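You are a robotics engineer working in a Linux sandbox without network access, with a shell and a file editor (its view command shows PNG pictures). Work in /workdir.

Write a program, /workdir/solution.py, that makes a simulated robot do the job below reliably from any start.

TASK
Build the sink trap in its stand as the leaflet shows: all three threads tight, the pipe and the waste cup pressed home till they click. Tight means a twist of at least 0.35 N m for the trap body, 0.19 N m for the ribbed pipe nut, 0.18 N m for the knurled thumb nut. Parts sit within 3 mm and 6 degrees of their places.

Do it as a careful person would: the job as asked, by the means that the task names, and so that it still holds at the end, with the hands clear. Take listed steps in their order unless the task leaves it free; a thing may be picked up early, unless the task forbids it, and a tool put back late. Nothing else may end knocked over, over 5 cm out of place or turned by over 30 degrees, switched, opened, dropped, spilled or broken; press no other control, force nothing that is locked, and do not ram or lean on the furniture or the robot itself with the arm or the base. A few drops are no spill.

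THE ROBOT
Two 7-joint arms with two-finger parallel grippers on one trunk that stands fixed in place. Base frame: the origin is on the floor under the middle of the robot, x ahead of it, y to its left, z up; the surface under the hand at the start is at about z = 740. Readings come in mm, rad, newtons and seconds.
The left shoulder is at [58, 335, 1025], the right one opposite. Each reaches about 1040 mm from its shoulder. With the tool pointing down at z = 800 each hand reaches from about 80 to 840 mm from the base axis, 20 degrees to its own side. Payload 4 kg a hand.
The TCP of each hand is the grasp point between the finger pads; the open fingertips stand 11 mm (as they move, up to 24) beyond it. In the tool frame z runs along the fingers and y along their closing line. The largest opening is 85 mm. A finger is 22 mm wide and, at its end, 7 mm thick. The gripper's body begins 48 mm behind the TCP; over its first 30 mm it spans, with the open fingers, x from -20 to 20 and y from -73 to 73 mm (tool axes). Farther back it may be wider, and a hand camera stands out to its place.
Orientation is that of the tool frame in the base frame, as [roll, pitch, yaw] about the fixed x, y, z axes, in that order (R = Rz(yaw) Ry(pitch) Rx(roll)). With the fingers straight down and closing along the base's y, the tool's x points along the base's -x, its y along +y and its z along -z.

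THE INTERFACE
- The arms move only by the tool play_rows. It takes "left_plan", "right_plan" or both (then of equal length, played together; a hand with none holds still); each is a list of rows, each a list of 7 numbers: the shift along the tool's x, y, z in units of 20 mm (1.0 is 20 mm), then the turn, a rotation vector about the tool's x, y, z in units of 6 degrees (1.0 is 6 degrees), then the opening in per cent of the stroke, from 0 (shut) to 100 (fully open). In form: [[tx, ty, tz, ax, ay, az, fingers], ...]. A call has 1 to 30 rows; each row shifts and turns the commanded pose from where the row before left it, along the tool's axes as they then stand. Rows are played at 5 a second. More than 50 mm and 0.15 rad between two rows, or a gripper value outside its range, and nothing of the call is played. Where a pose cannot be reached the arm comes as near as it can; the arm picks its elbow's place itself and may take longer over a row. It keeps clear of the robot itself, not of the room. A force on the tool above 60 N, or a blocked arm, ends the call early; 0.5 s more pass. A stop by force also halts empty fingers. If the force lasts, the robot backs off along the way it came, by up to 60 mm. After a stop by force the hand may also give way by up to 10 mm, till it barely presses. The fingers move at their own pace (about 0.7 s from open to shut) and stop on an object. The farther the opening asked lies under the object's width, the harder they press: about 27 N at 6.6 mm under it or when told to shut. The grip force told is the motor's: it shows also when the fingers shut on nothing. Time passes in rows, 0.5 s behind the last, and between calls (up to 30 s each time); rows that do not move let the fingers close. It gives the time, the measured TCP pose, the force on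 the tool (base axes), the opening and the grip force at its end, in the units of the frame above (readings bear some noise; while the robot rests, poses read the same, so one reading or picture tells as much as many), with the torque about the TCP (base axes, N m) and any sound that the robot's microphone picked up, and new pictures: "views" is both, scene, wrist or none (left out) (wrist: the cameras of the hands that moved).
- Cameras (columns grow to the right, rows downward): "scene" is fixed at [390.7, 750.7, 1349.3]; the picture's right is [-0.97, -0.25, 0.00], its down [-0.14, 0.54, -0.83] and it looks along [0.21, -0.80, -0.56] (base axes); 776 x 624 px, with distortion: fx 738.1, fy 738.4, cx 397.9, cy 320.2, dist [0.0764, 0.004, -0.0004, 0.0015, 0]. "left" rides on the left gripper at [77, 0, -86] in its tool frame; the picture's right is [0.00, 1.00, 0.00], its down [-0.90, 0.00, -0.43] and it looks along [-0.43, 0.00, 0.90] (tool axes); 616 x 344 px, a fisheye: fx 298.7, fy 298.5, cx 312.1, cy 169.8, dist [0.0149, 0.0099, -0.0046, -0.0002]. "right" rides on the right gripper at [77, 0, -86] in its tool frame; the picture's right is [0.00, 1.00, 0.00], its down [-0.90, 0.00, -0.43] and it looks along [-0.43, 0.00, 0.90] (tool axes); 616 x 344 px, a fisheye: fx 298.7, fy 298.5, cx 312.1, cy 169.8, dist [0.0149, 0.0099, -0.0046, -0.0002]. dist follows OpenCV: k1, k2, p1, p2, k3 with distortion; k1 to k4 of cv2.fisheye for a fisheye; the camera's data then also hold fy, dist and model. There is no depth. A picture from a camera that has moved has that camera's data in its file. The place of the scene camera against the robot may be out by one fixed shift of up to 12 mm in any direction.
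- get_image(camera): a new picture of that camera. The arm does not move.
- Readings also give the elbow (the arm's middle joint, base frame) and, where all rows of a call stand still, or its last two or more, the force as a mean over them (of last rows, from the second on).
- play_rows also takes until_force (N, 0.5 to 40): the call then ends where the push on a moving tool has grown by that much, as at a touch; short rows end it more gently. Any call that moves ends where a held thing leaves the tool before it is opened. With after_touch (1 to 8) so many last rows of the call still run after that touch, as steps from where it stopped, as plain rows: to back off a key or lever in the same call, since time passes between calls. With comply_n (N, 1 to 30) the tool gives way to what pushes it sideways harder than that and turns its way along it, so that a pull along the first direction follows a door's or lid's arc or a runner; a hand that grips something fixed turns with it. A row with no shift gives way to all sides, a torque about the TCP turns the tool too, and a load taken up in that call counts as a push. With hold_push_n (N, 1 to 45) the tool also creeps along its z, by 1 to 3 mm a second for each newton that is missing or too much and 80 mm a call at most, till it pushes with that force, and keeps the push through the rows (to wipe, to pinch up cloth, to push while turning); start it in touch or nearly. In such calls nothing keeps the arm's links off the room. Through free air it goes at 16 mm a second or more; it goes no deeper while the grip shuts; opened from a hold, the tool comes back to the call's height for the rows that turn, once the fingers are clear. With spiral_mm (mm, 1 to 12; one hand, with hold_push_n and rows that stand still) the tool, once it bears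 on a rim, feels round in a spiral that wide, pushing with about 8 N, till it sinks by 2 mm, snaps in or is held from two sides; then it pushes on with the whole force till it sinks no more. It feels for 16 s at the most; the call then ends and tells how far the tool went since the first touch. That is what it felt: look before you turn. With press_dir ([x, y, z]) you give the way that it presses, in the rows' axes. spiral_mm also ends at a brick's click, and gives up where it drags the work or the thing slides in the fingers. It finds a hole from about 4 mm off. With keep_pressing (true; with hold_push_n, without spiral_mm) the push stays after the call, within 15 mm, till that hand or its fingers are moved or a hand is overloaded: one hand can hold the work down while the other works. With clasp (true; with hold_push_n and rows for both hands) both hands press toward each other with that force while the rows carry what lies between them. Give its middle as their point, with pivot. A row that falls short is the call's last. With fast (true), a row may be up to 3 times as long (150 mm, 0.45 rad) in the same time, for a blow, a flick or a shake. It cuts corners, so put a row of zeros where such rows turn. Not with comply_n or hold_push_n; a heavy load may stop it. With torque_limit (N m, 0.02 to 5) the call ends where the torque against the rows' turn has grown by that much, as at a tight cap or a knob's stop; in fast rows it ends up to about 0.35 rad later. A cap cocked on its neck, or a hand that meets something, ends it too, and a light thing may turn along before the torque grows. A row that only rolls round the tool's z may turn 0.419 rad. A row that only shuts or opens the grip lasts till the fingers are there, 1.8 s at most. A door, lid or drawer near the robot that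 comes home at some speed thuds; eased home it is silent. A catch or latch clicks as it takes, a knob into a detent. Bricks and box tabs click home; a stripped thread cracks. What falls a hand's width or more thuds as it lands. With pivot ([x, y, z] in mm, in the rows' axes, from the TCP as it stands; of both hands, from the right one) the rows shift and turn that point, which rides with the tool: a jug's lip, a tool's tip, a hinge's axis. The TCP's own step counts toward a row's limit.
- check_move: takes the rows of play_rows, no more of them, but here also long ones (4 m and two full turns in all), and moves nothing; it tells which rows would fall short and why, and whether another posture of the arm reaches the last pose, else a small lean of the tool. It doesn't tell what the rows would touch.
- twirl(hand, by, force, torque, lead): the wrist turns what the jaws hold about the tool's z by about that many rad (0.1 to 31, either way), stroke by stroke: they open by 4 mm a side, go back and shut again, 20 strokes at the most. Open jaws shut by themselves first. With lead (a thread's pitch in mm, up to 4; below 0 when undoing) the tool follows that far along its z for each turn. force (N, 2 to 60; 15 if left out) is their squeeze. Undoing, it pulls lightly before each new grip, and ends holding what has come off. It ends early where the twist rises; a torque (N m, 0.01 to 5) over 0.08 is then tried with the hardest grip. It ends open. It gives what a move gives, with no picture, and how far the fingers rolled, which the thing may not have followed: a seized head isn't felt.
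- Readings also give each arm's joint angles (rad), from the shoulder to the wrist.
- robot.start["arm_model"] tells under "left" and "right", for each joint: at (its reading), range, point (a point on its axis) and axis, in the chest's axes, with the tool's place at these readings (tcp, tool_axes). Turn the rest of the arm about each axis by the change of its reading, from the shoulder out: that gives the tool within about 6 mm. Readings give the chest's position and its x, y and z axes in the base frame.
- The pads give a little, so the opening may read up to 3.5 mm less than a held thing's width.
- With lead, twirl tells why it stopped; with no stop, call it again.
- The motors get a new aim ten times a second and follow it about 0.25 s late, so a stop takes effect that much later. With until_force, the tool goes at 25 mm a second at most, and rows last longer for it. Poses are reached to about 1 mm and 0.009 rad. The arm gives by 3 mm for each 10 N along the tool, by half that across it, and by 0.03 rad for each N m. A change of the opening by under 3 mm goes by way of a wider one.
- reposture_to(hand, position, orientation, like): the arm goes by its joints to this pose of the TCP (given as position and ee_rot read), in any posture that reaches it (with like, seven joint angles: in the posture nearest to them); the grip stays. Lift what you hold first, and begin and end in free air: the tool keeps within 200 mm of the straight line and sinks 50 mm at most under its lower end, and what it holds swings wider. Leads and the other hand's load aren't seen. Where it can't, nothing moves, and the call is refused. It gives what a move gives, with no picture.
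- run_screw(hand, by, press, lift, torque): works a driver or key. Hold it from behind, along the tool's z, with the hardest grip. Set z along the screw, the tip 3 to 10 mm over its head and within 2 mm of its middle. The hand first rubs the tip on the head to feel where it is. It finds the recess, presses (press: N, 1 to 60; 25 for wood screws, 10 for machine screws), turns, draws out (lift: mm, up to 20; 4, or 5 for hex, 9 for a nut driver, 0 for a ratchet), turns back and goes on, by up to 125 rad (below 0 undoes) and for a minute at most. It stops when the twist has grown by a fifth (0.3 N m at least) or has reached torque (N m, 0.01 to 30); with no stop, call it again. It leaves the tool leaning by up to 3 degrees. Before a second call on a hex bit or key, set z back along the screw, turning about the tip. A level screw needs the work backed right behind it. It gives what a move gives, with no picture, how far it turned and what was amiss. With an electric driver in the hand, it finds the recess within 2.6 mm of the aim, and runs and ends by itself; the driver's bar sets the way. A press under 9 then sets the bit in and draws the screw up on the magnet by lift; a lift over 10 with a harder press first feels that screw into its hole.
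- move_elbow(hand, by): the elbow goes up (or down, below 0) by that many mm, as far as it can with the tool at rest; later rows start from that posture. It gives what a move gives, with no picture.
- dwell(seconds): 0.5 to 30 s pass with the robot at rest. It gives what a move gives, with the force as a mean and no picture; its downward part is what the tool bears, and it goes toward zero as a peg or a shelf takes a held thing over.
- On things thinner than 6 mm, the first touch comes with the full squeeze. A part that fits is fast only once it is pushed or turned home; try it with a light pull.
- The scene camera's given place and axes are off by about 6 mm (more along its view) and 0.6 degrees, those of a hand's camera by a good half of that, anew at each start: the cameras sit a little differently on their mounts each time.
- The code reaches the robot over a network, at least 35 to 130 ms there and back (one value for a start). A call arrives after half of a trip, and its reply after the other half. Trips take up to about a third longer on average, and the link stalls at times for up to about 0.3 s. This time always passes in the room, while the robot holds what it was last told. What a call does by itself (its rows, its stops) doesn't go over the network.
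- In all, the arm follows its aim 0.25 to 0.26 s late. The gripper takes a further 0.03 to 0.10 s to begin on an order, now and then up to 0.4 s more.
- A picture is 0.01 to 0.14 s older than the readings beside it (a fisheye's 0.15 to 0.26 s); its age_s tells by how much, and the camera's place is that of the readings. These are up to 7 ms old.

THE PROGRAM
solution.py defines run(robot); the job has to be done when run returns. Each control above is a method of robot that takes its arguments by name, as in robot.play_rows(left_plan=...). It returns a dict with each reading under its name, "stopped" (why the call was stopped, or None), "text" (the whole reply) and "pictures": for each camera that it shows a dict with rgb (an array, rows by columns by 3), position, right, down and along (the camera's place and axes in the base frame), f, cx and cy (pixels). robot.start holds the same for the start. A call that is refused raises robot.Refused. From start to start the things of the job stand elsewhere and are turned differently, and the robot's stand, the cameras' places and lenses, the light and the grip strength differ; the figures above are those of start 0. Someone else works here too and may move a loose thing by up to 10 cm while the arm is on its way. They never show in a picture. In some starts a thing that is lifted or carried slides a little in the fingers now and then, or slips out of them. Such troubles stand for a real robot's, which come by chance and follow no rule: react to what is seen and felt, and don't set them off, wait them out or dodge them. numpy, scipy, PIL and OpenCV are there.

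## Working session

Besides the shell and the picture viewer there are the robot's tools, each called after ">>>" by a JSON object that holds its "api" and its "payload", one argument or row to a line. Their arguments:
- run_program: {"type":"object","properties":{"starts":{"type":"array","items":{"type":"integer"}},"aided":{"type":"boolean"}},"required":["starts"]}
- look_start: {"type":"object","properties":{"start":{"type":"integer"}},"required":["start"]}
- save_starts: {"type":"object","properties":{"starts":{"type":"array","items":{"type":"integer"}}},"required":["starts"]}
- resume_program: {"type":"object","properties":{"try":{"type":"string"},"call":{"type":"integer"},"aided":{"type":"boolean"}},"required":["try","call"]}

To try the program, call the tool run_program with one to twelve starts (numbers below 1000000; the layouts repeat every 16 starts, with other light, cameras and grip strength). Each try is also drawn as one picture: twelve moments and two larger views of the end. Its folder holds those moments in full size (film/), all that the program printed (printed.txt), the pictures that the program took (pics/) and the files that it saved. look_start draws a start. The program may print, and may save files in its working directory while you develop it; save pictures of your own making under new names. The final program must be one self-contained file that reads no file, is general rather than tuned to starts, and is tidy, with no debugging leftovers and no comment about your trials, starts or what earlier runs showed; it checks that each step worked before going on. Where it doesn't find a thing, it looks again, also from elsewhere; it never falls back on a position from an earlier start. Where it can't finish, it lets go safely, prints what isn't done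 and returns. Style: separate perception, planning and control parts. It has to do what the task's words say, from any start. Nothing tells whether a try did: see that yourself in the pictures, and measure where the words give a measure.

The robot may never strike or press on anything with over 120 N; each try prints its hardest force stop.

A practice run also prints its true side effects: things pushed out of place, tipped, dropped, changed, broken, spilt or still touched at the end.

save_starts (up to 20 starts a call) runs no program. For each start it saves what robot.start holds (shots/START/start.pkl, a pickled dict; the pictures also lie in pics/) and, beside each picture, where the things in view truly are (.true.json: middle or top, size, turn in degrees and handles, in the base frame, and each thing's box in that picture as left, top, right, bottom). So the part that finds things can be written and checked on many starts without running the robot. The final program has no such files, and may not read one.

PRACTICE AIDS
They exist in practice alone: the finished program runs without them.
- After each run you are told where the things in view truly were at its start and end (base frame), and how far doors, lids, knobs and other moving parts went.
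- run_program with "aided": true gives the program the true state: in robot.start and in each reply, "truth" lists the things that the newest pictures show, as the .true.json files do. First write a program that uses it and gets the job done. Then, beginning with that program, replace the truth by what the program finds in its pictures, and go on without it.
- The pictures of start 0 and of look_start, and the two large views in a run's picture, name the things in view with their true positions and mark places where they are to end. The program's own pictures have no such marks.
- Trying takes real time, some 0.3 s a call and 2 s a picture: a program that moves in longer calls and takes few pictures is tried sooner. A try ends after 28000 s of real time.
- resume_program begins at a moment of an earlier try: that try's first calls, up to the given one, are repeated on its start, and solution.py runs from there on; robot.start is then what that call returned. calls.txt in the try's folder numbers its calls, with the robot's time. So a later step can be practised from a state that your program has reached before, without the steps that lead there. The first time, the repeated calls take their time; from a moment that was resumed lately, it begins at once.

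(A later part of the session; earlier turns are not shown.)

View /workdir/w/m.png

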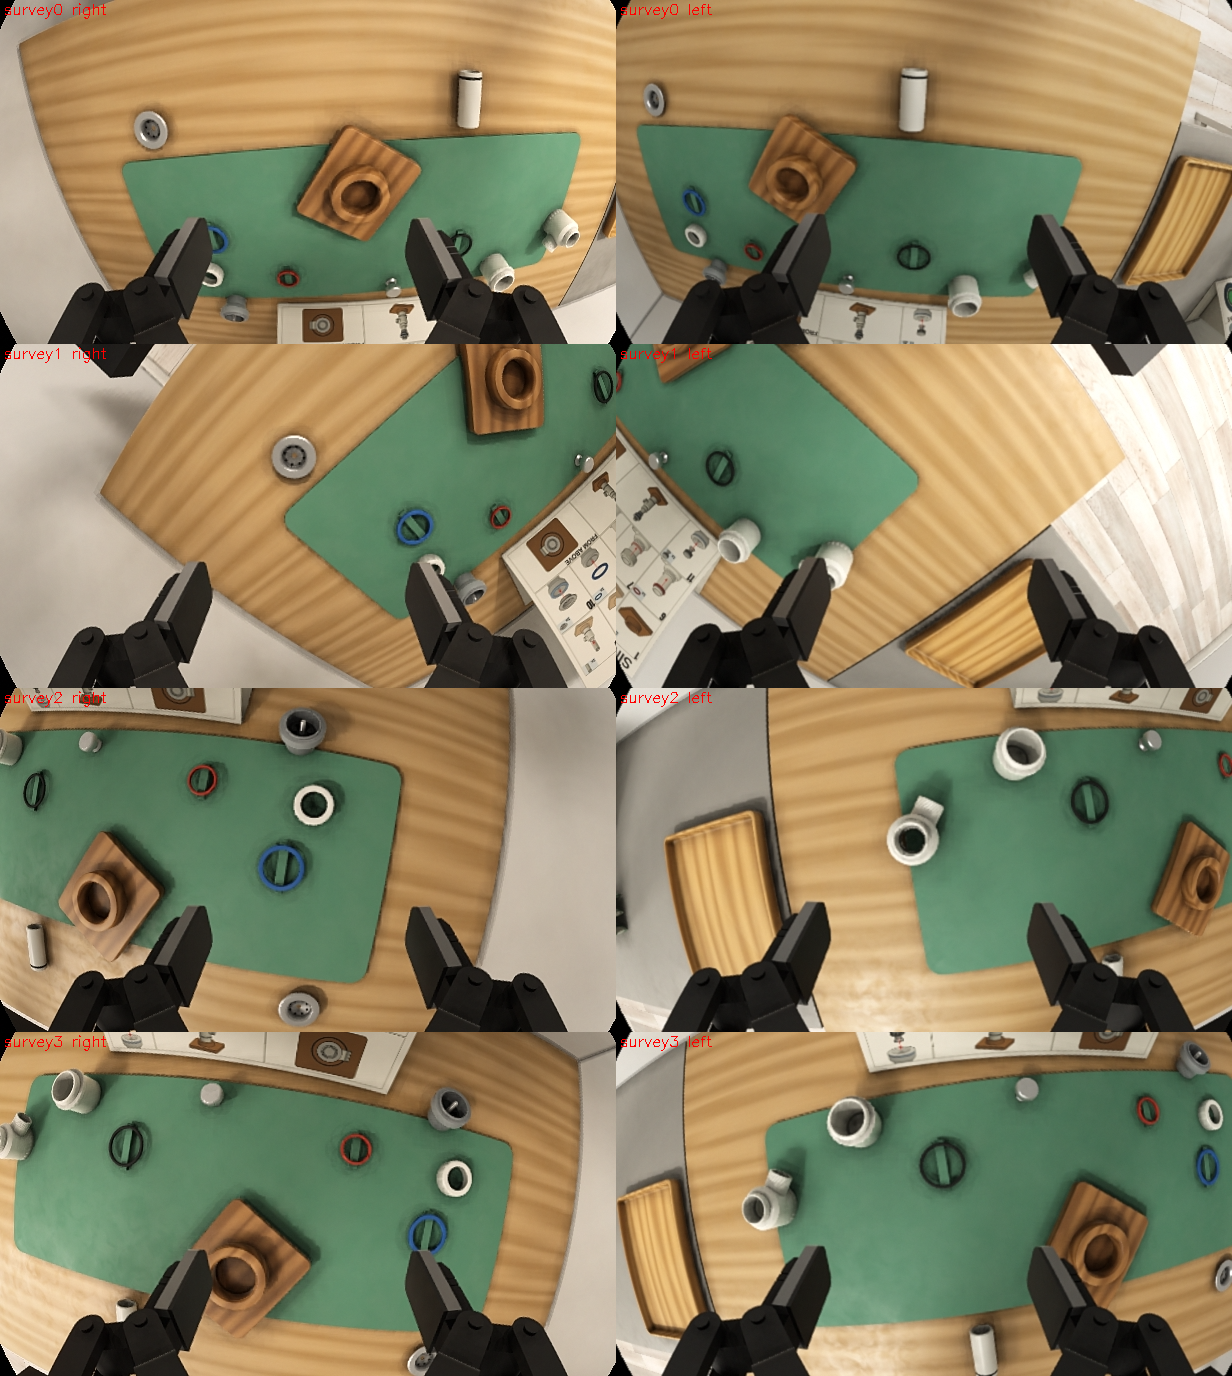

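```bash
cd /workdir; ls; cat src/a_head.py src/c_geom.py
```

```text
dev
pics
runs
shots
solution.py
src
start0
w
"""Builds the sink trap in its stand.

Parts of this file: the parts' shapes, geometry, perception, planning, control, the job.
Lengths are in mm, angles in degrees and forces in newtons, all in the base frame.
"""
import itertools
from dataclasses import dataclass, field, replace

import cv2
import numpy as np
from scipy import ndimage
from scipy.spatial.transform import Rotation

UP = np.array([0.0, 0.0, 1.0])


class Trouble(Exception):
    """A step did not come out as planned."""


# ---------------------------------------------------------------- geometry

def unit(v):
    v = np.asarray(v, float)
    return v / np.maximum(np.linalg.norm(v, axis=-1, keepdims=True), 1e-9)


def turn(rotvec):
    """The rotation matrix of a rotation vector in degrees."""
    return Rotation.from_rotvec(np.radians(rotvec)).as_matrix()


def heading(angle):
    return np.array([np.cos(np.radians(angle)), np.sin(np.radians(angle)), 0.0])


def bearing(v):
    return float(np.degrees(np.arctan2(v[1], v[0])))


def wrap(angle, period=360.0):
    return (angle + period / 2) % period - period / 2


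def angle_between(a, b):
    return float(np.degrees(np.arccos(np.clip(unit(a) @ unit(b), -1, 1))))


def swing(a, b):
    """The shortest rotation that takes direction a to direction b."""
    normal = np.cross(a, b)
    if np.linalg.norm(normal) < 1e-9:
        normal = np.cross(a, [1.0, 0.3, 0.0])
    return turn(unit(normal) * angle_between(a, b))


FINGERS_DOWN = np.diag([-1.0, 1.0, -1.0])


@dataclass(frozen=True)
class Pose:
    """A hand's pose: fingers down, turned by yaw (not wrapped), then leaned towards `lean`."""
    p: np.ndarray
    yaw: float
    lean: tuple = (0.0, 0.0)

    @property
    def R(self):
        return turn([self.lean[1], -self.lean[0], 0]) @ turn(UP * self.yaw) @ FINGERS_DOWN

    @staticmethod
    def of(p, R, near_yaw):
        lean = unit(R[:2, 2]) * angle_between(R[:, 2], -UP)
        flat = turn([lean[1], -lean[0], 0]).T @ R @ FINGERS_DOWN
        return Pose(np.array(p, float), near_yaw + wrap(bearing(flat[:, 0]) - near_yaw), tuple(lean))

    def moved(self, shift):
        return replace(self, p=self.p + shift)

    def backed(self, distance):
        return self.moved(-self.R[:, 2] * distance)

    def at_height(self, z):
        return self.moved(UP * (z - self.p[2]))

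    def towards(self, other, share):
        lean = np.add(self.lean, np.subtract(other.lean, self.lean) * share)
        return Pose(self.p + (other.p - self.p) * share, self.yaw + (other.yaw - self.yaw) * share, tuple(lean))


def finger_reach(opening):
    """How far the fingertips stand beyond the TCP: they swing forward as they close."""
    return 57.15 * np.sqrt(1 - ((opening / 2 - 5) / 57.15) ** 2) - 32.5
```

```bash
cd /workdir; cat dev/col.py; cat dev/cam.py; cat dev/base.py; ls dev w runs
```

```text
import pickle
SH={'left':np.array([58,335,1025.]),'right':np.array([58,-335,1025.])}; SG={'left':1,'right':-1}
class Rig:
    def __init__(s,r):
        s.r=r; s.last=r.start; s.truth={}; s.log=[]; s.aim={}; s.op={'left':100,'right':100}
        s.note(r.start,'start')
        for h in SH: s.aim[h]=s.pose(h,0)
    def pose(s,h,y=None): return Pose.of(s.last[h+'_position'],Rotation.from_euler('xyz',s.last[h+'_ee_rot']).as_matrix(),s.aim[h].yaw if y is None else y)
    def note(s,rep,tag=None):
        s.last=rep
        for t in rep.get('truth') or []: s.truth[t['name']]=t
        for c,p in (rep.get('pictures') or {}).items():
            q=dict(p); q['rgb']=cv2.imencode('.png',p['rgb'])[1]
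            s.log.append(dict(tag=tag,cam=c,pic=q,rep={k:v for k,v in rep.items() if k not in('pictures','truth')},truth=dict(s.truth)))
        ex=[l for l in rep['text'].split('\n') if not l.startswith(('left_','right_','chest','time')) and 'joints allow' not in l]
        if ex and tag!='start': print(tag,ex)
        return rep
    def rows(s,h,b,n):
        a=s.aim[h]; out=[]; t=np.linspace(0,1,n+1); t=.5*t+.5*(3*t*t-2*t**3)
        for t0,t1 in zip(t,t[1:]):
            p,q=a.towards(b,t0),a.towards(b,t1); R=p.R
            out.append([*map(float,R.T@(q.p-p.p)/20),*map(float,np.degrees(Rotation.from_matrix(R.T@q.R).as_rotvec())/6),s.op[h]])
        return out
    def go(s,goals,still=0,tag=None,step=38,**k):
        n=1
        for h,b in goals.items():
            a=s.aim[h]; n=max(n,np.linalg.norm(b.p-a.p)/step,(abs(b.yaw-a.yaw)+np.linalg.norm(np.subtract(b.lean,a.lean)))/6.6)
        n=int(np.ceil(n)); plans={h+'_plan':s.rows(h,b,n)+[[0]*6+[s.op[h]]]*still for h,b in goals.items()}
        N=n+still; views=k.pop('views',None)
        for i in range(0,N,30):
            kk=dict(k)
            if views and i+30>=N: kk['views']=views
            rep=s.note(s.r.play_rows(**{a:b[i:i+30] for a,b in plans.items()},**kk),tag)
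            if rep['stopped']: break
        for h,b in goals.items():
            m=s.pose(h,b.yaw if not rep['stopped'] else None); e=m.p-b.p
            s.aim[h]=m if rep['stopped'] or np.linalg.norm(e)>5 else b
            if tag: print(tag,h,'t',rep['time'],'err',e.round(1),'yaw',round(m.yaw),'j7',rep[h+'_joint angles'][6],'elbow',rep[h+'_elbow'],'F',rep[h+'_force'],'op',rep[h+'_opening'])
        return rep
def reach(h,P): return np.linalg.norm(P.backed(309.5).p-SH[h])
def over(h,c,rel,back):
    b=bearing(c-SH[h])
    for L in (0,8,16,24,32):
        P=Pose(c,b+SG[h]*rel,tuple(heading(b)[:2]*L))
        if max(reach(h,P),reach(h,P.backed(back)))<720: return P
    return P
def travel(g,h,P,z=900,**k):
    a=g.aim[h]
    if a.p[2]<z-3 and np.linalg.norm((a.p-P.p)[:2])>20: g.go({h:a.backed(z-a.p[2])})
    if P.p[2]<z-3 and np.linalg.norm((a.p-P.p)[:2])>20: g.go({h:P.backed(z-P.p[2])})
    return g.go({h:P},**k)
def run(robot):
    g=Rig(robot); rng=np.random.default_rng(1)
    for i,(x,y,z,yaw,L) in enumerate([(430,120,1050,5,0),(450,330,1050,45,0),(650,330,1020,170,22),(650,130,1020,170,22)]):
        g.go({h:Pose(np.array([x,y*SG[h],z],float),yaw*SG[h],(L,0)) for h in SH},still=2,views='wrist',tag='survey%d'%i)
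    park={h:Pose(np.array([480,360*SG[h],1020.]),130*SG[h]) for h in SH}
    g.go(park,tag='park')
    C=lambda n:np.array(g.truth[n]['centre'],float)
    parts=[n for n in g.truth if 'board' not in n and 'leaflet' not in n and 'linen' not in n and 'tray' not in n and 'cabinet' not in n]
    print(parts)
    for h,ring in(('left','bowl seal'),('right','sink gasket')):
        c=C(ring); b=bearing(c-SH[h])
        for i,(rel,ox,oy,z) in enumerate([(60,0,0,860),(120,50,40,900),(180,-10,-30,860),(240,50,-40,900),(300,0,30,860)]):
            P=Pose(np.array([c[0],c[1],z]),b+SG[h]*rel); P=P.moved(-P.R@[ox,oy,0])
            if reach(h,P)>720: P=replace(P,lean=tuple(heading(b)[:2]*10))
            travel(g,h,P,z=860,still=2,views='wrist',tag='cal%d'%i)
        for n in sorted([n for n in parts if (C(n)[1]>0)==(h=='left')],key=lambda n:C(n)[1]):
            c=C(n); c[2]=max(g.truth[n]['foot_top_z'][1]+70,855); P=over(h,c,rng.uniform(110,250),45)
            c0=C(n); P=replace(P,p=c0-P.R[:,2]*(c[2]-c0[2])/-P.R[2,2])
            travel(g,h,P,z=870,still=2,views='wrist',tag='hover '+n)
        travel(g,h,park[h],z=900)
    S=C('trap stand'); bd=C('green drying board'); h='left' if S[1]>0 else 'right'
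    best=None
    for x in range(360,600,10):
        for y in range(-100,101,10):
            if bd[0]-155-72<x<bd[0]-155+50: continue
            cl=min(np.hypot(max(abs(C(n)[0]-x)-65,0),max(abs(C(n)[1]-y)-75,0))-max(g.truth[n]['size'][:2])/2 for n in parts if n!='trap stand')
            cost=np.hypot(x-520,y)+10*max(0,25-cl)
            if best is None or cost<best[0]: best=(cost,x,y,cl)
    print('spot',best); D=np.array([best[1],best[2],0.]); D[2]=(747 if D[0]>bd[0]-155 else 740)+22
    b=bearing(S-SH[h]); dyaw=wrap(90-g.truth['trap stand']['yaw'],180)
    yaw=b+SG[h]*(90 if dyaw*SG[h]>0 else 270); off=-heading(b)*34
    g.op[h]=42/.85; P=Pose(S+off+UP*(4+finger_reach(15)),yaw)
    travel(g,h,P.backed(70),z=880,tag='pre',still=2,views='wrist'); g.go({h:P},still=1,tag='at')
    g.op[h]=0; g.go({h:P},tag='shut'); g.go({h:P.backed(90)},still=3,tag='lift',views='wrist'); print(g.truth['trap stand'],g.last[h+'_moment'],g.last.get(h+'_mean force'))
    Q=Pose(D+turn(UP*dyaw)@off+UP*(4+finger_reach(15)),yaw+dyaw)
    g.go({h:Q.backed(90)},tag='carry'); g.go({h:Q.backed(10)}); print(g.truth['trap stand']); g.go({h:Q.backed(-8)},step=2,until_force=5,tag='set')
    g.op[h]=42/.85; g.go({h:g.aim[h]},tag='open'); print(g.truth['trap stand']); g.op[h]=42/.85; g.go({h:g.aim[h].backed(60)}); g.op[h]=100
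    for i,rel in enumerate((110,230)):
        g.go({h:Pose(D+UP*(100+30*i),b+SG[h]*rel)},still=2,views='wrist',tag='hover trap stand')
    pickle.dump(g.log,open('log.pkl','wb'))
import numpy as np, json, cv2
class Cam:
    def __init__(s,d,rgb=None):
        s.p=np.array(d['position'],float); s.R=np.array([d['right'],d['down'],d['along']],float).T
        u,_,vt=np.linalg.svd(s.R); s.R=u@vt
        s.fx=d['f']; s.fy=d.get('fy',d['f']); s.cx=d['cx']; s.cy=d['cy']; s.dist=np.array(d.get('dist',[0]*5),float); s.model=d.get('model')
        s.rgb=rgb if rgb is not None else d.get('rgb')
        s.K=np.array([[s.fx,0,s.cx],[0,s.fy,s.cy],[0,0,1]])
    @staticmethod
    def load(png):
        return Cam(json.load(open(png[:-4]+'.json')),cv2.imread(png)[:,:,::-1].copy())
    def proj(s,P):
        P=np.asarray(P,float); q=(P-s.p)@s.R
        if s.model=='fisheye':
            r=np.hypot(q[...,0],q[...,1])+1e-12; th=np.arctan2(r,q[...,2]); k=s.dist; t2=th*th
            d=th*(1+t2*(k[0]+t2*(k[1]+t2*(k[2]+t2*k[3]))))/r
            return np.stack([s.cx+s.fx*d*q[...,0],s.cy+s.fy*d*q[...,1]],-1)
        x=q[...,0]/q[...,2];y=q[...,1]/q[...,2];r2=x*x+y*y;k1,k2,p1,p2,k3=s.dist
        g=1+r2*(k1+r2*(k2+r2*k3))
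        return np.stack([s.cx+s.fx*(x*g+2*p1*x*y+p2*(r2+2*x*x)),s.cy+s.fy*(y*g+p1*(r2+2*y*y)+2*p2*x*y)],-1)
    def ray(s,uv):
        uv=np.asarray(uv,float).reshape(-1,1,2)
        n=(cv2.fisheye.undistortPoints(uv,s.K,s.dist) if s.model=='fisheye' else cv2.undistortPoints(uv,s.K,s.dist)).reshape(-1,2)
        d=np.c_[n,np.ones(len(n))]@s.R.T
        return d/np.linalg.norm(d,axis=1,keepdims=True)
    def onz(s,uv,z):
        d=s.ray(uv); return s.p+d*((z-s.p[2])/d[:,2:3])
import numpy as np, cv2, pickle
from scipy.spatial.transform import Rotation as Rot
np.set_printoptions(precision=2,suppress=True,linewidth=200)
def Rz(a): return Rot.from_rotvec([0,0,np.radians(a)]).as_matrix()
def Ry(a): return Rot.from_rotvec([0,np.radians(a),0]).as_matrix()
def Rx(a): return Rot.from_rotvec([np.radians(a),0,0]).as_matrix()
DOWN=np.diag([-1.,1,-1])
def down(yaw=0,pitch=0): return Rz(yaw)@Ry(-pitch)@DOWN   # pitch>0: fingers lean forward
CAM=np.array([77.,0,-86]); 
def tip(w): return 10.6+57.15*(np.sqrt(1-((w/2-5)/57.15)**2)-0.7546)
class Rig:
    v=False
    def __init__(s,robot):
        s.r=robot; s.last=robot.start; s.truth={}
        s.op={h:(100 if s.last[h+'_opening']>84 else 0 if s.last[h+'_finger_force']>5 else s.last[h+'_opening']/.85) for h in('left','right')}
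        s.note(s.last); s.cmd={h:s.pose(h) for h in('left','right')}
    def note(s,rep):
        if 'left_position' in rep: s.last=rep
        tr=rep.get('truth')
        if tr:
            for t in (tr['things'] if isinstance(tr,dict) else tr): s.truth[t['name']]=t
        return rep
    def pose(s,h):
        return np.array(s.last[h+'_position'],float),Rot.from_euler('xyz',s.last[h+'_ee_rot']).as_matrix()
    def rows(s,p0,R0,p1,R1,op,step=45,astep=8,n=None):
        rv=Rot.from_matrix(R0.T@R1).as_rotvec()
        n=n or max(1,int(np.ceil(max(np.linalg.norm(p1-p0)/step,np.degrees(np.linalg.norm(rv))/astep))))
        out=[]
        for i in range(n):
            R=R0@Rot.from_rotvec(rv*i/n).as_matrix()
            out.append([*map(float,R.T@(p1-p0)/n/20),*map(float,np.degrees(rv)/n/6),float(op)])
        return out
    def play(s,h,rows,**k):
        for i in range(0,len(rows),30):
            rep=s.note(s.r.play_rows(**{h+'_plan':rows[i:i+30]},**k))
            if rep['stopped']: break
        return rep
    def go(s,h,p=None,R=None,op=None,step=45,astep=8,still=0,**k):
        p0,R0=s.cmd[h]
        if op is not None: s.op[h]=op
        p=p0 if p is None else np.array(p,float); R=R0 if R is None else R
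        rep=s.play(h,s.rows(p0,R0,p,R,s.op[h],step,astep)+[[0]*6+[s.op[h]]]*still,**k)
        p1,R1=s.pose(h)
        s.err=p1-p
        s.cmd[h]=(p1,R1) if (rep['stopped'] or np.linalg.norm(p1-p)>4 or k.get('hold_push_n') or k.get('comply_n')) else (p,R)
        if s.v or k or rep['stopped'] or s.extra(rep): print(h[0],'at',p1,'err',p1-p,'rot',np.degrees(Rot.from_matrix(R1@R.T).as_rotvec()),'F',rep[h+'_force'],'M',rep[h+'_moment'],'op',rep[h+'_opening'],rep[h+'_finger_force'],'t',rep['time'],*s.extra(rep))
        return rep
    def extra(s,rep):
        return [l.split('; the commanded')[0].replace('the force on the tool changed by as much as was asked','FORCE') for l in rep['text'].split('\n') if not l.startswith(('left_','right_','chest','time')) and 'joints allow' not in l]
    def grip(s,h,op,n=1):
        s.op[h]=op
        rep=s.play(h,[[0]*6+[op]]*n)
        print(h,'grip',op,'->',rep[h+'_opening'],rep[h+'_finger_force'],'p',s.pose(h)[0],'F',rep[h+'_force'],'M',rep[h+'_moment'],*s.extra(rep)); return rep
    def pic(s,c):
        rep=s.r.get_image(camera=c); s.note(rep); return rep['pictures'][c]
    def look(s,h,target,dist,yaw=0,pitch=0,off=0):
        R=down(yaw,pitch); a=np.radians(25.4-off); al=np.array([-np.sin(a),0,np.cos(a)])
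        p=np.array(target,float)-R@(CAM+al*dist)
        s.go(h,p,R,still=2); return s.pic(h)
    def fine(s,h,p,R=None,n=2):
        p=np.array(p,float); R=s.cmd[h][1] if R is None else R
        s.go(h,p,R,still=1)
        for i in range(n):
            e=p-s.pose(h)[0]
            if np.linalg.norm(e[:2])<.45: break
            s.go(h,s.cmd[h][0]+e*.8,R)
    def show(s,*names):
        for n in names:
            t=s.truth.get(n)
            if t: print('   T',n,t['centre'],t['yaw'],t['tilt'],t['foot_top_z'])
    def c(s,n): return np.array(s.truth[n]['centre'],float)
    def over(s,h,xy,R=None,z=1000,op=None):
        p=s.cmd[h][0]; s.go(h,[p[0],p[1],max(z,p[2])]) if p[2]<z-1 else None
        s.go(h,[xy[0],xy[1],z],R,op=op)
    def pick(s,h,xy,tipz,w,R=None,z=900,sq=0):
        R=down() if R is None else R
        s.over(h,xy,R,z,op=min(100,(w+16)/.85)); s.go(h,[xy[0],xy[1],tipz+tip(w)+25],R); s.fine(h,[xy[0],xy[1],tipz+tip(w)],R); s.grip(h,sq)
        s.go(h,[xy[0],xy[1],z],R)
    def dn(s,h,dz,f,step=2,**k):
        return s.go(h,s.cmd[h][0]-[0,0,dz],step=step,until_force=f,**k)
    def raw(s,h,rows,**k):
        rep=s.play(h,rows,**k); s.cmd[h]=s.pose(h); s.op[h]=rows[-1][6]; s.say(h,rep); return rep
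    def say(s,h,rep):
        p,R=s.pose(h); print(h[0],'at',p,'ypr',Rot.from_matrix(R@DOWN).as_euler('zyx',degrees=True),'F',rep[h+'_force'],'M',rep[h+'_moment'],'op',rep[h+'_opening'],rep[h+'_finger_force'],'j7',rep[h+'_joint angles'][6],'t',rep['time'],*s.extra(rep))
    def tw(s,h,**k):
        rep=s.note(s.r.twirl(hand=h,**k)); s.cmd[h]=s.pose(h); s.op[h]=min(100,rep[h+'_opening']/.85); s.say(h,rep); return rep
    def yawto(s,h,p,y0,y1,pitch=0):
        n=int(abs(y1-y0)//90)+1; p0=s.cmd[h][0]
        for i in range(1,n+1): s.go(h,p0+(np.array(p)-p0)*i/n,down(y0+(y1-y0)*i/n,pitch))
    def ringpick(s,h,n,D,z=900,R=None):
        b=s.c(n); R=down() if R is None else R
        s.over(h,b,R,z,op=(D+10)/.85); s.go(h,[b[0],b[1],790]); s.fine(h,[b[0],b[1],748.7+tip(D*.46)]); s.grip(h,0); s.go(h,[b[0],b[1],z])
    def joints(s,h): print(h,s.last[h+'_joint angles'],s.last[h+'_elbow'])
def side(az,pitch): return down(az+180,-pitch)
def ringrows(w0,ws,dz):
    rows=[]; w=w0
    for w1,d in zip(ws,dz):
        rows.append([0,0,(tip(w)-tip(w1)+d)/20,0,0,0,w1/.85]); w=w1
    return rows
def curve(g,h,name,n,deg,lim,**k):
    for i in range(n):
        rep=g.play(h,[[0,0,0,0,0,deg/6,0]]+[[0]*7]*3,**k); p,R=g.pose(h); g.cmd[h]=(p,R); t=g.truth[name]
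        print(' yaw %.1f z %.1f Mz %.2f Fz %.1f left %.2f'%(np.degrees(np.arctan2(-R[1,0],-R[0,0])),p[2],rep[h+'_moment'][2],rep[h+'_force'][2],rep['left_moment'][2]),t['yaw'],t['foot_top_z'],g.truth['trap bowl']['yaw'],rep[h+'_opening'],*g.extra(rep))
        if abs(rep[h+'_moment'][2])>lim: break
dev:
base.py
cam.py
col.py
e1.py
e10.py
e11.py
e12.py
e13.py
e14.py
e15.py
e16.py
e17.py
e18.py
e19.py
e2.py
e20.py
e21.py
e22.py
e23.py
e24.py
e25.py
e26.py
e27.py
e28.py
e3.py
e4.py
e5.py
e6.py
e7.py
e8.py
e9.py
handgeo.py
mont.py
pr.sh
room.py

runs:
002_start1
003_start5
004_start5
005_start11
006_start11
007_start11
008_start5
009_start15
010_start11
011_start11
012_start11
013_start11
014_start11
015_start11
016_start11
017_start11
018_start11
019_start11
020_start11
021_start11
022_start11
023_start11
024_start11
025_start11
026_start11
027_start11
028_start11
029_start11
030_start11
031_start0
031_start2
031_start3
031_start6

w:
a.png
all0.png
all1.png
b.png
lay.png
lay.py
m.png
tab.py
```

```bash
cd /workdir; cat dev/mont.py dev/pr.sh w/lay.py; cat > dev/data.py <<'E'
import pickle,cv2,numpy as np
def load(run):
    L=pickle.load(open(f'/workdir/runs/{run}/log.pkl','rb'))
    for e in L: e['pic']['rgb']=cv2.imdecode(e['pic']['rgb'],1)
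    return L
def mont(ims,cols,path,scale=1):
    h=max(i.shape[0] for i in ims); w=max(i.shape[1] for i in ims); rows=-(-len(ims)//cols)
    M=np.zeros((rows*h,cols*w,3),np.uint8)
    for k,i in enumerate(ims): M[k//cols*h:k//cols*h+i.shape[0],k%cols*w:k%cols*w+i.shape[1]]=i
    if scale!=1: M=cv2.resize(M,None,fx=scale,fy=scale,interpolation=cv2.INTER_CUBIC if scale>1 else cv2.INTER_AREA)
    cv2.imwrite(path,M[:,:,::-1])
E
python -c "
import sys; sys.path.insert(0,'dev')
from data import *
L=load('031_start0')
print([(i,e['tag'],e['cam']) for i,e in enumerate(L)])
print(L[0]['truth'])
mont([e['pic']['rgb'] for e in L if e['tag'] and e['tag'].startswith('hover')][:12],3,'w/a.png')
"
```

```text
import sys,cv2,numpy as np
# usage: mont.py out cols scale [crop=x0,y0,x1,y1] files...
out,cols,sc=sys.argv[1],int(sys.argv[2]),float(sys.argv[3]); fs=sys.argv[4:]; crop=None
if fs[0].startswith('crop='): crop=list(map(int,fs[0][5:].split(','))); fs=fs[1:]
ims=[]
for f in fs:
    im=cv2.imread(f)
    if crop: im=im[crop[1]:crop[3],crop[0]:crop[2]]
    im=cv2.resize(im,None,fx=sc,fy=sc,interpolation=cv2.INTER_CUBIC if sc>1 else cv2.INTER_AREA)
    lab=f.split('/')[-1][:-4]
    cv2.putText(im,lab,(3,14),0,0.5,(0,0,0),3); cv2.putText(im,lab,(3,14),0,0.5,(0,255,255),1); ims.append(im)
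h=max(i.shape[0] for i in ims); w=max(i.shape[1] for i in ims); rows=-(-len(ims)//cols)
W=np.zeros((rows*h,cols*w,3),np.uint8)
for k,im in enumerate(ims): W[k//cols*h:k//cols*h+im.shape[0],k%cols*w:k%cols*w+im.shape[1]]=im
cv2.imwrite(out,W)
d=$(ls -d /workdir/runs/* | tail -1); echo $d; cut -c1-${1:-330} $d/printed.txt
import json,numpy as np
def layout(s):
    T={}
    for c in('scene','left','right'):
        try: d=json.load(open(f'/workdir/shots/{s}/pics/000_{c}.true.json'))
        except: continue
        for t in (d['things'] if isinstance(d,dict) else d): T[t['name']]=t
    return T
if __name__=='__main__':
  for s in range(16):
    T=layout(s)
    S=T['trap stand']; x,y,_=S['centre']; B=T['pipe seal']['centre'] if 'pipe seal' in T else [0,0]
    o=[]
    for sy in(335,-335):
        d=np.hypot(x-58,y-sy); o.append((round(d),round(1025+np.sqrt(max(0,733**2-d*d))-309.5) if d<733 else None))
    print(s,(x,y),S['yaw'],S['tilt'],S['foot_top_z'],'board',(B[0]-90,B[1]+150),'L',o[0],'R',o[1])
[(0, 'start', 'scene'), (1, 'start', 'right'), (2, 'start', 'left'), (3, 'survey0', 'right'), (4, 'survey0', 'left'), (5, 'survey1', 'right'), (6, 'survey1', 'left'), (7, 'survey2', 'right'), (8, 'survey2', 'left'), (9, 'survey3', 'right'), (10, 'survey3', 'left'), (11, 'cal0', 'left'), (12, 'cal1', 'left'), (13, 'cal2', 'left'), (14, 'cal3', 'left'), (15, 'cal4', 'left'), (16, 'hover knurled thumb nut', 'left'), (17, 'hover inlet pipe', 'left'), (18, 'hover bowl seal', 'left'), (19, 'hover trap bowl', 'left'), (20, 'hover trap body', 'left'), (21, 'cal0', 'right'), (22, 'cal1', 'right'), (23, 'cal2', 'right'), (24, 'cal3', 'right'), (25, 'cal4', 'right'), (26, 'hover steel waste flange', 'right'), (27, 'hover ribbed pipe nut', 'right'), (28, 'hover sink gasket', 'right'), (29, 'hover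 waste cup', 'right'), (30, 'hover pipe seal', 'right'), (31, 'hover trap stand', 'right'), (32, 'pre', 'right'), (33, 'lift', 'right'), (34, 'hover trap stand', 'right'), (35, 'hover trap stand', 'right')]
{'trap stand': {'name': 'trap stand', 'centre': [565.0, -65.0, 769.0], 'size': [150.0, 130.0, 44.0], 'yaw': -33.0, 'tilt': 0, 'foot_top_z': [747.0, 791.0]}, 'trap bowl': {'name': 'trap bowl', 'centre': [773.0, 216.0, 778.0], 'size': [59.0, 59.0, 62.0], 'yaw': 50.0, 'tilt': 0, 'foot_top_z': [747.0, 809.0]}, 'bowl seal': {'name': 'bowl seal', 'centre': [705.0, 120.0, 756.0], 'size': [58.0, 58.0, 4.0], 'yaw': -90.0, 'tilt': 0, 'foot_top_z': [754.0, 758.0]}, 'pipe seal': {'name': 'pipe seal', 'centre': [745.0, -190.0, 757.0], 'size': [39.0, 39.0, 6.0], 'yaw': -90.0, 'tilt': 0, 'foot_top_z': [754.0, 760.0]}, 'sink gasket': {'name': 'sink gasket', 'centre': [650.0, -310.0, 756.0], 'size': [58.0, 58.0, 4.0], 'yaw': -90.0, 'tilt': 0, 'foot_top_z': [754.0, 758.0]}, 'steel waste flange': {'name': 'steel waste flange', 'centre': [450.0, -363.0, 748.0], 'size': [59.0, 59.0, 15.0], 'yaw': 76.0, 'tilt': 0, 'foot_top_z': [740.0, 755.0]}, 'trap body': {'name': 'trap body', 'centre': [698.0, 350.0, 781.0], 'size': [78.0, 57.0, 68.0], 'yaw': -34.0, 'tilt': 0, 'foot_top_z': [747.0, 815.0]}, 'inlet pipe': {'name': 'inlet pipe', 'centre': [439.0, 100.0, 755.0], 'size': [32.0, 30.0, 78.0], 'yaw': -89.0, 'tilt': 90, 'foot_top_z': [733.0, 777.0]}, 'ribbed pipe nut': {'name': 'ribbed pipe nut', 'centre': [734.0, -337.0, 756.0], 'size': [49.0, 49.0, 19.0], 'yaw': -82.0, 'tilt': 0, 'foot_top_z': [747.0, 766.0]}, 'waste cup': {'name': 'waste cup', 'centre': [822.0, -306.0, 768.0], 'size': [57.0, 57.0, 48.0], 'yaw': 94.0, 'tilt': 16, 'foot_top_z': [737.0, 800.0]}, 'knurled thumb nut': {'name': 'knurled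 thumb nut', 'centre': [783.0, 1.0, 762.0], 'size': [28.0, 28.0, 31.0], 'yaw': 110.0, 'tilt': 0, 'foot_top_z': [747.0, 778.0]}, 'green drying board': {'name': 'green drying board', 'centre': [655.0, -40.0, 747.0], 'size': [820.0, 310.0, 14.0], 'yaw': -90.0, 'tilt': 0, 'foot_top_z': [740.0, 754.0]}}
```

View /workdir/w/a.png

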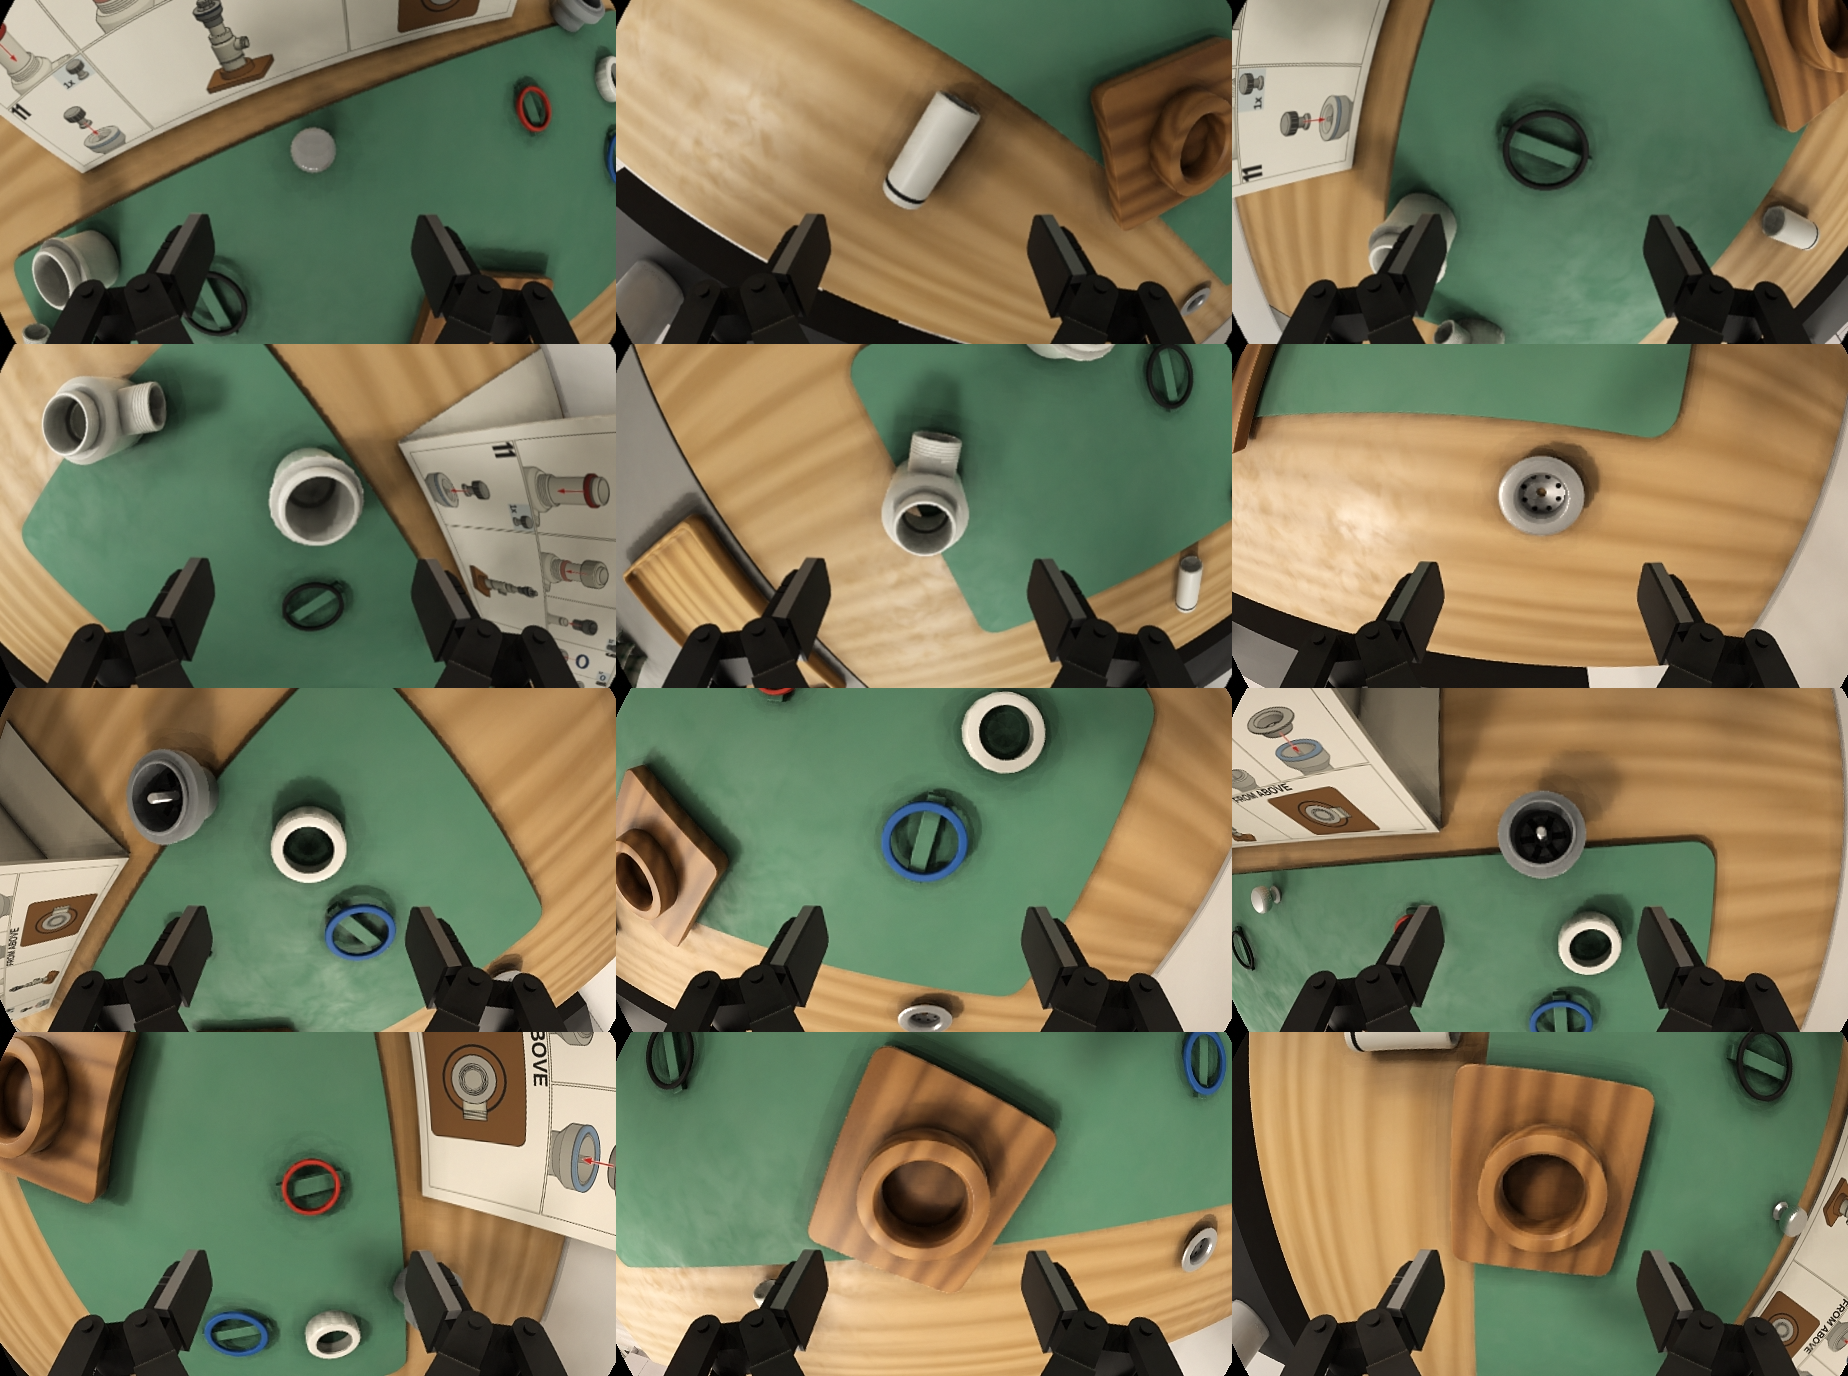

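```bash
cd /workdir; ls runs/004_start5/pics/*.png | wc -l; python - <<'E'
import sys; sys.path.insert(0,'dev')
from data import *
import glob
fs=sorted(glob.glob('runs/004_start5/pics/*.png'))
print([f.split('/')[-1] for f in fs])
ims=[cv2.imread(f)[:,:,::-1] for f in fs]
ims=[i[62:282,202:422] for i in ims if i.shape[0]==344]
mont(ims[2:],6,'w/a.png',1.5)
E
```

```text
9
['000_left.png', '000_right.png', '000_scene.png', '031_right.png', '036_right.png', '041_right.png', '045_right.png', '050_right.png', '055_left.png']
```

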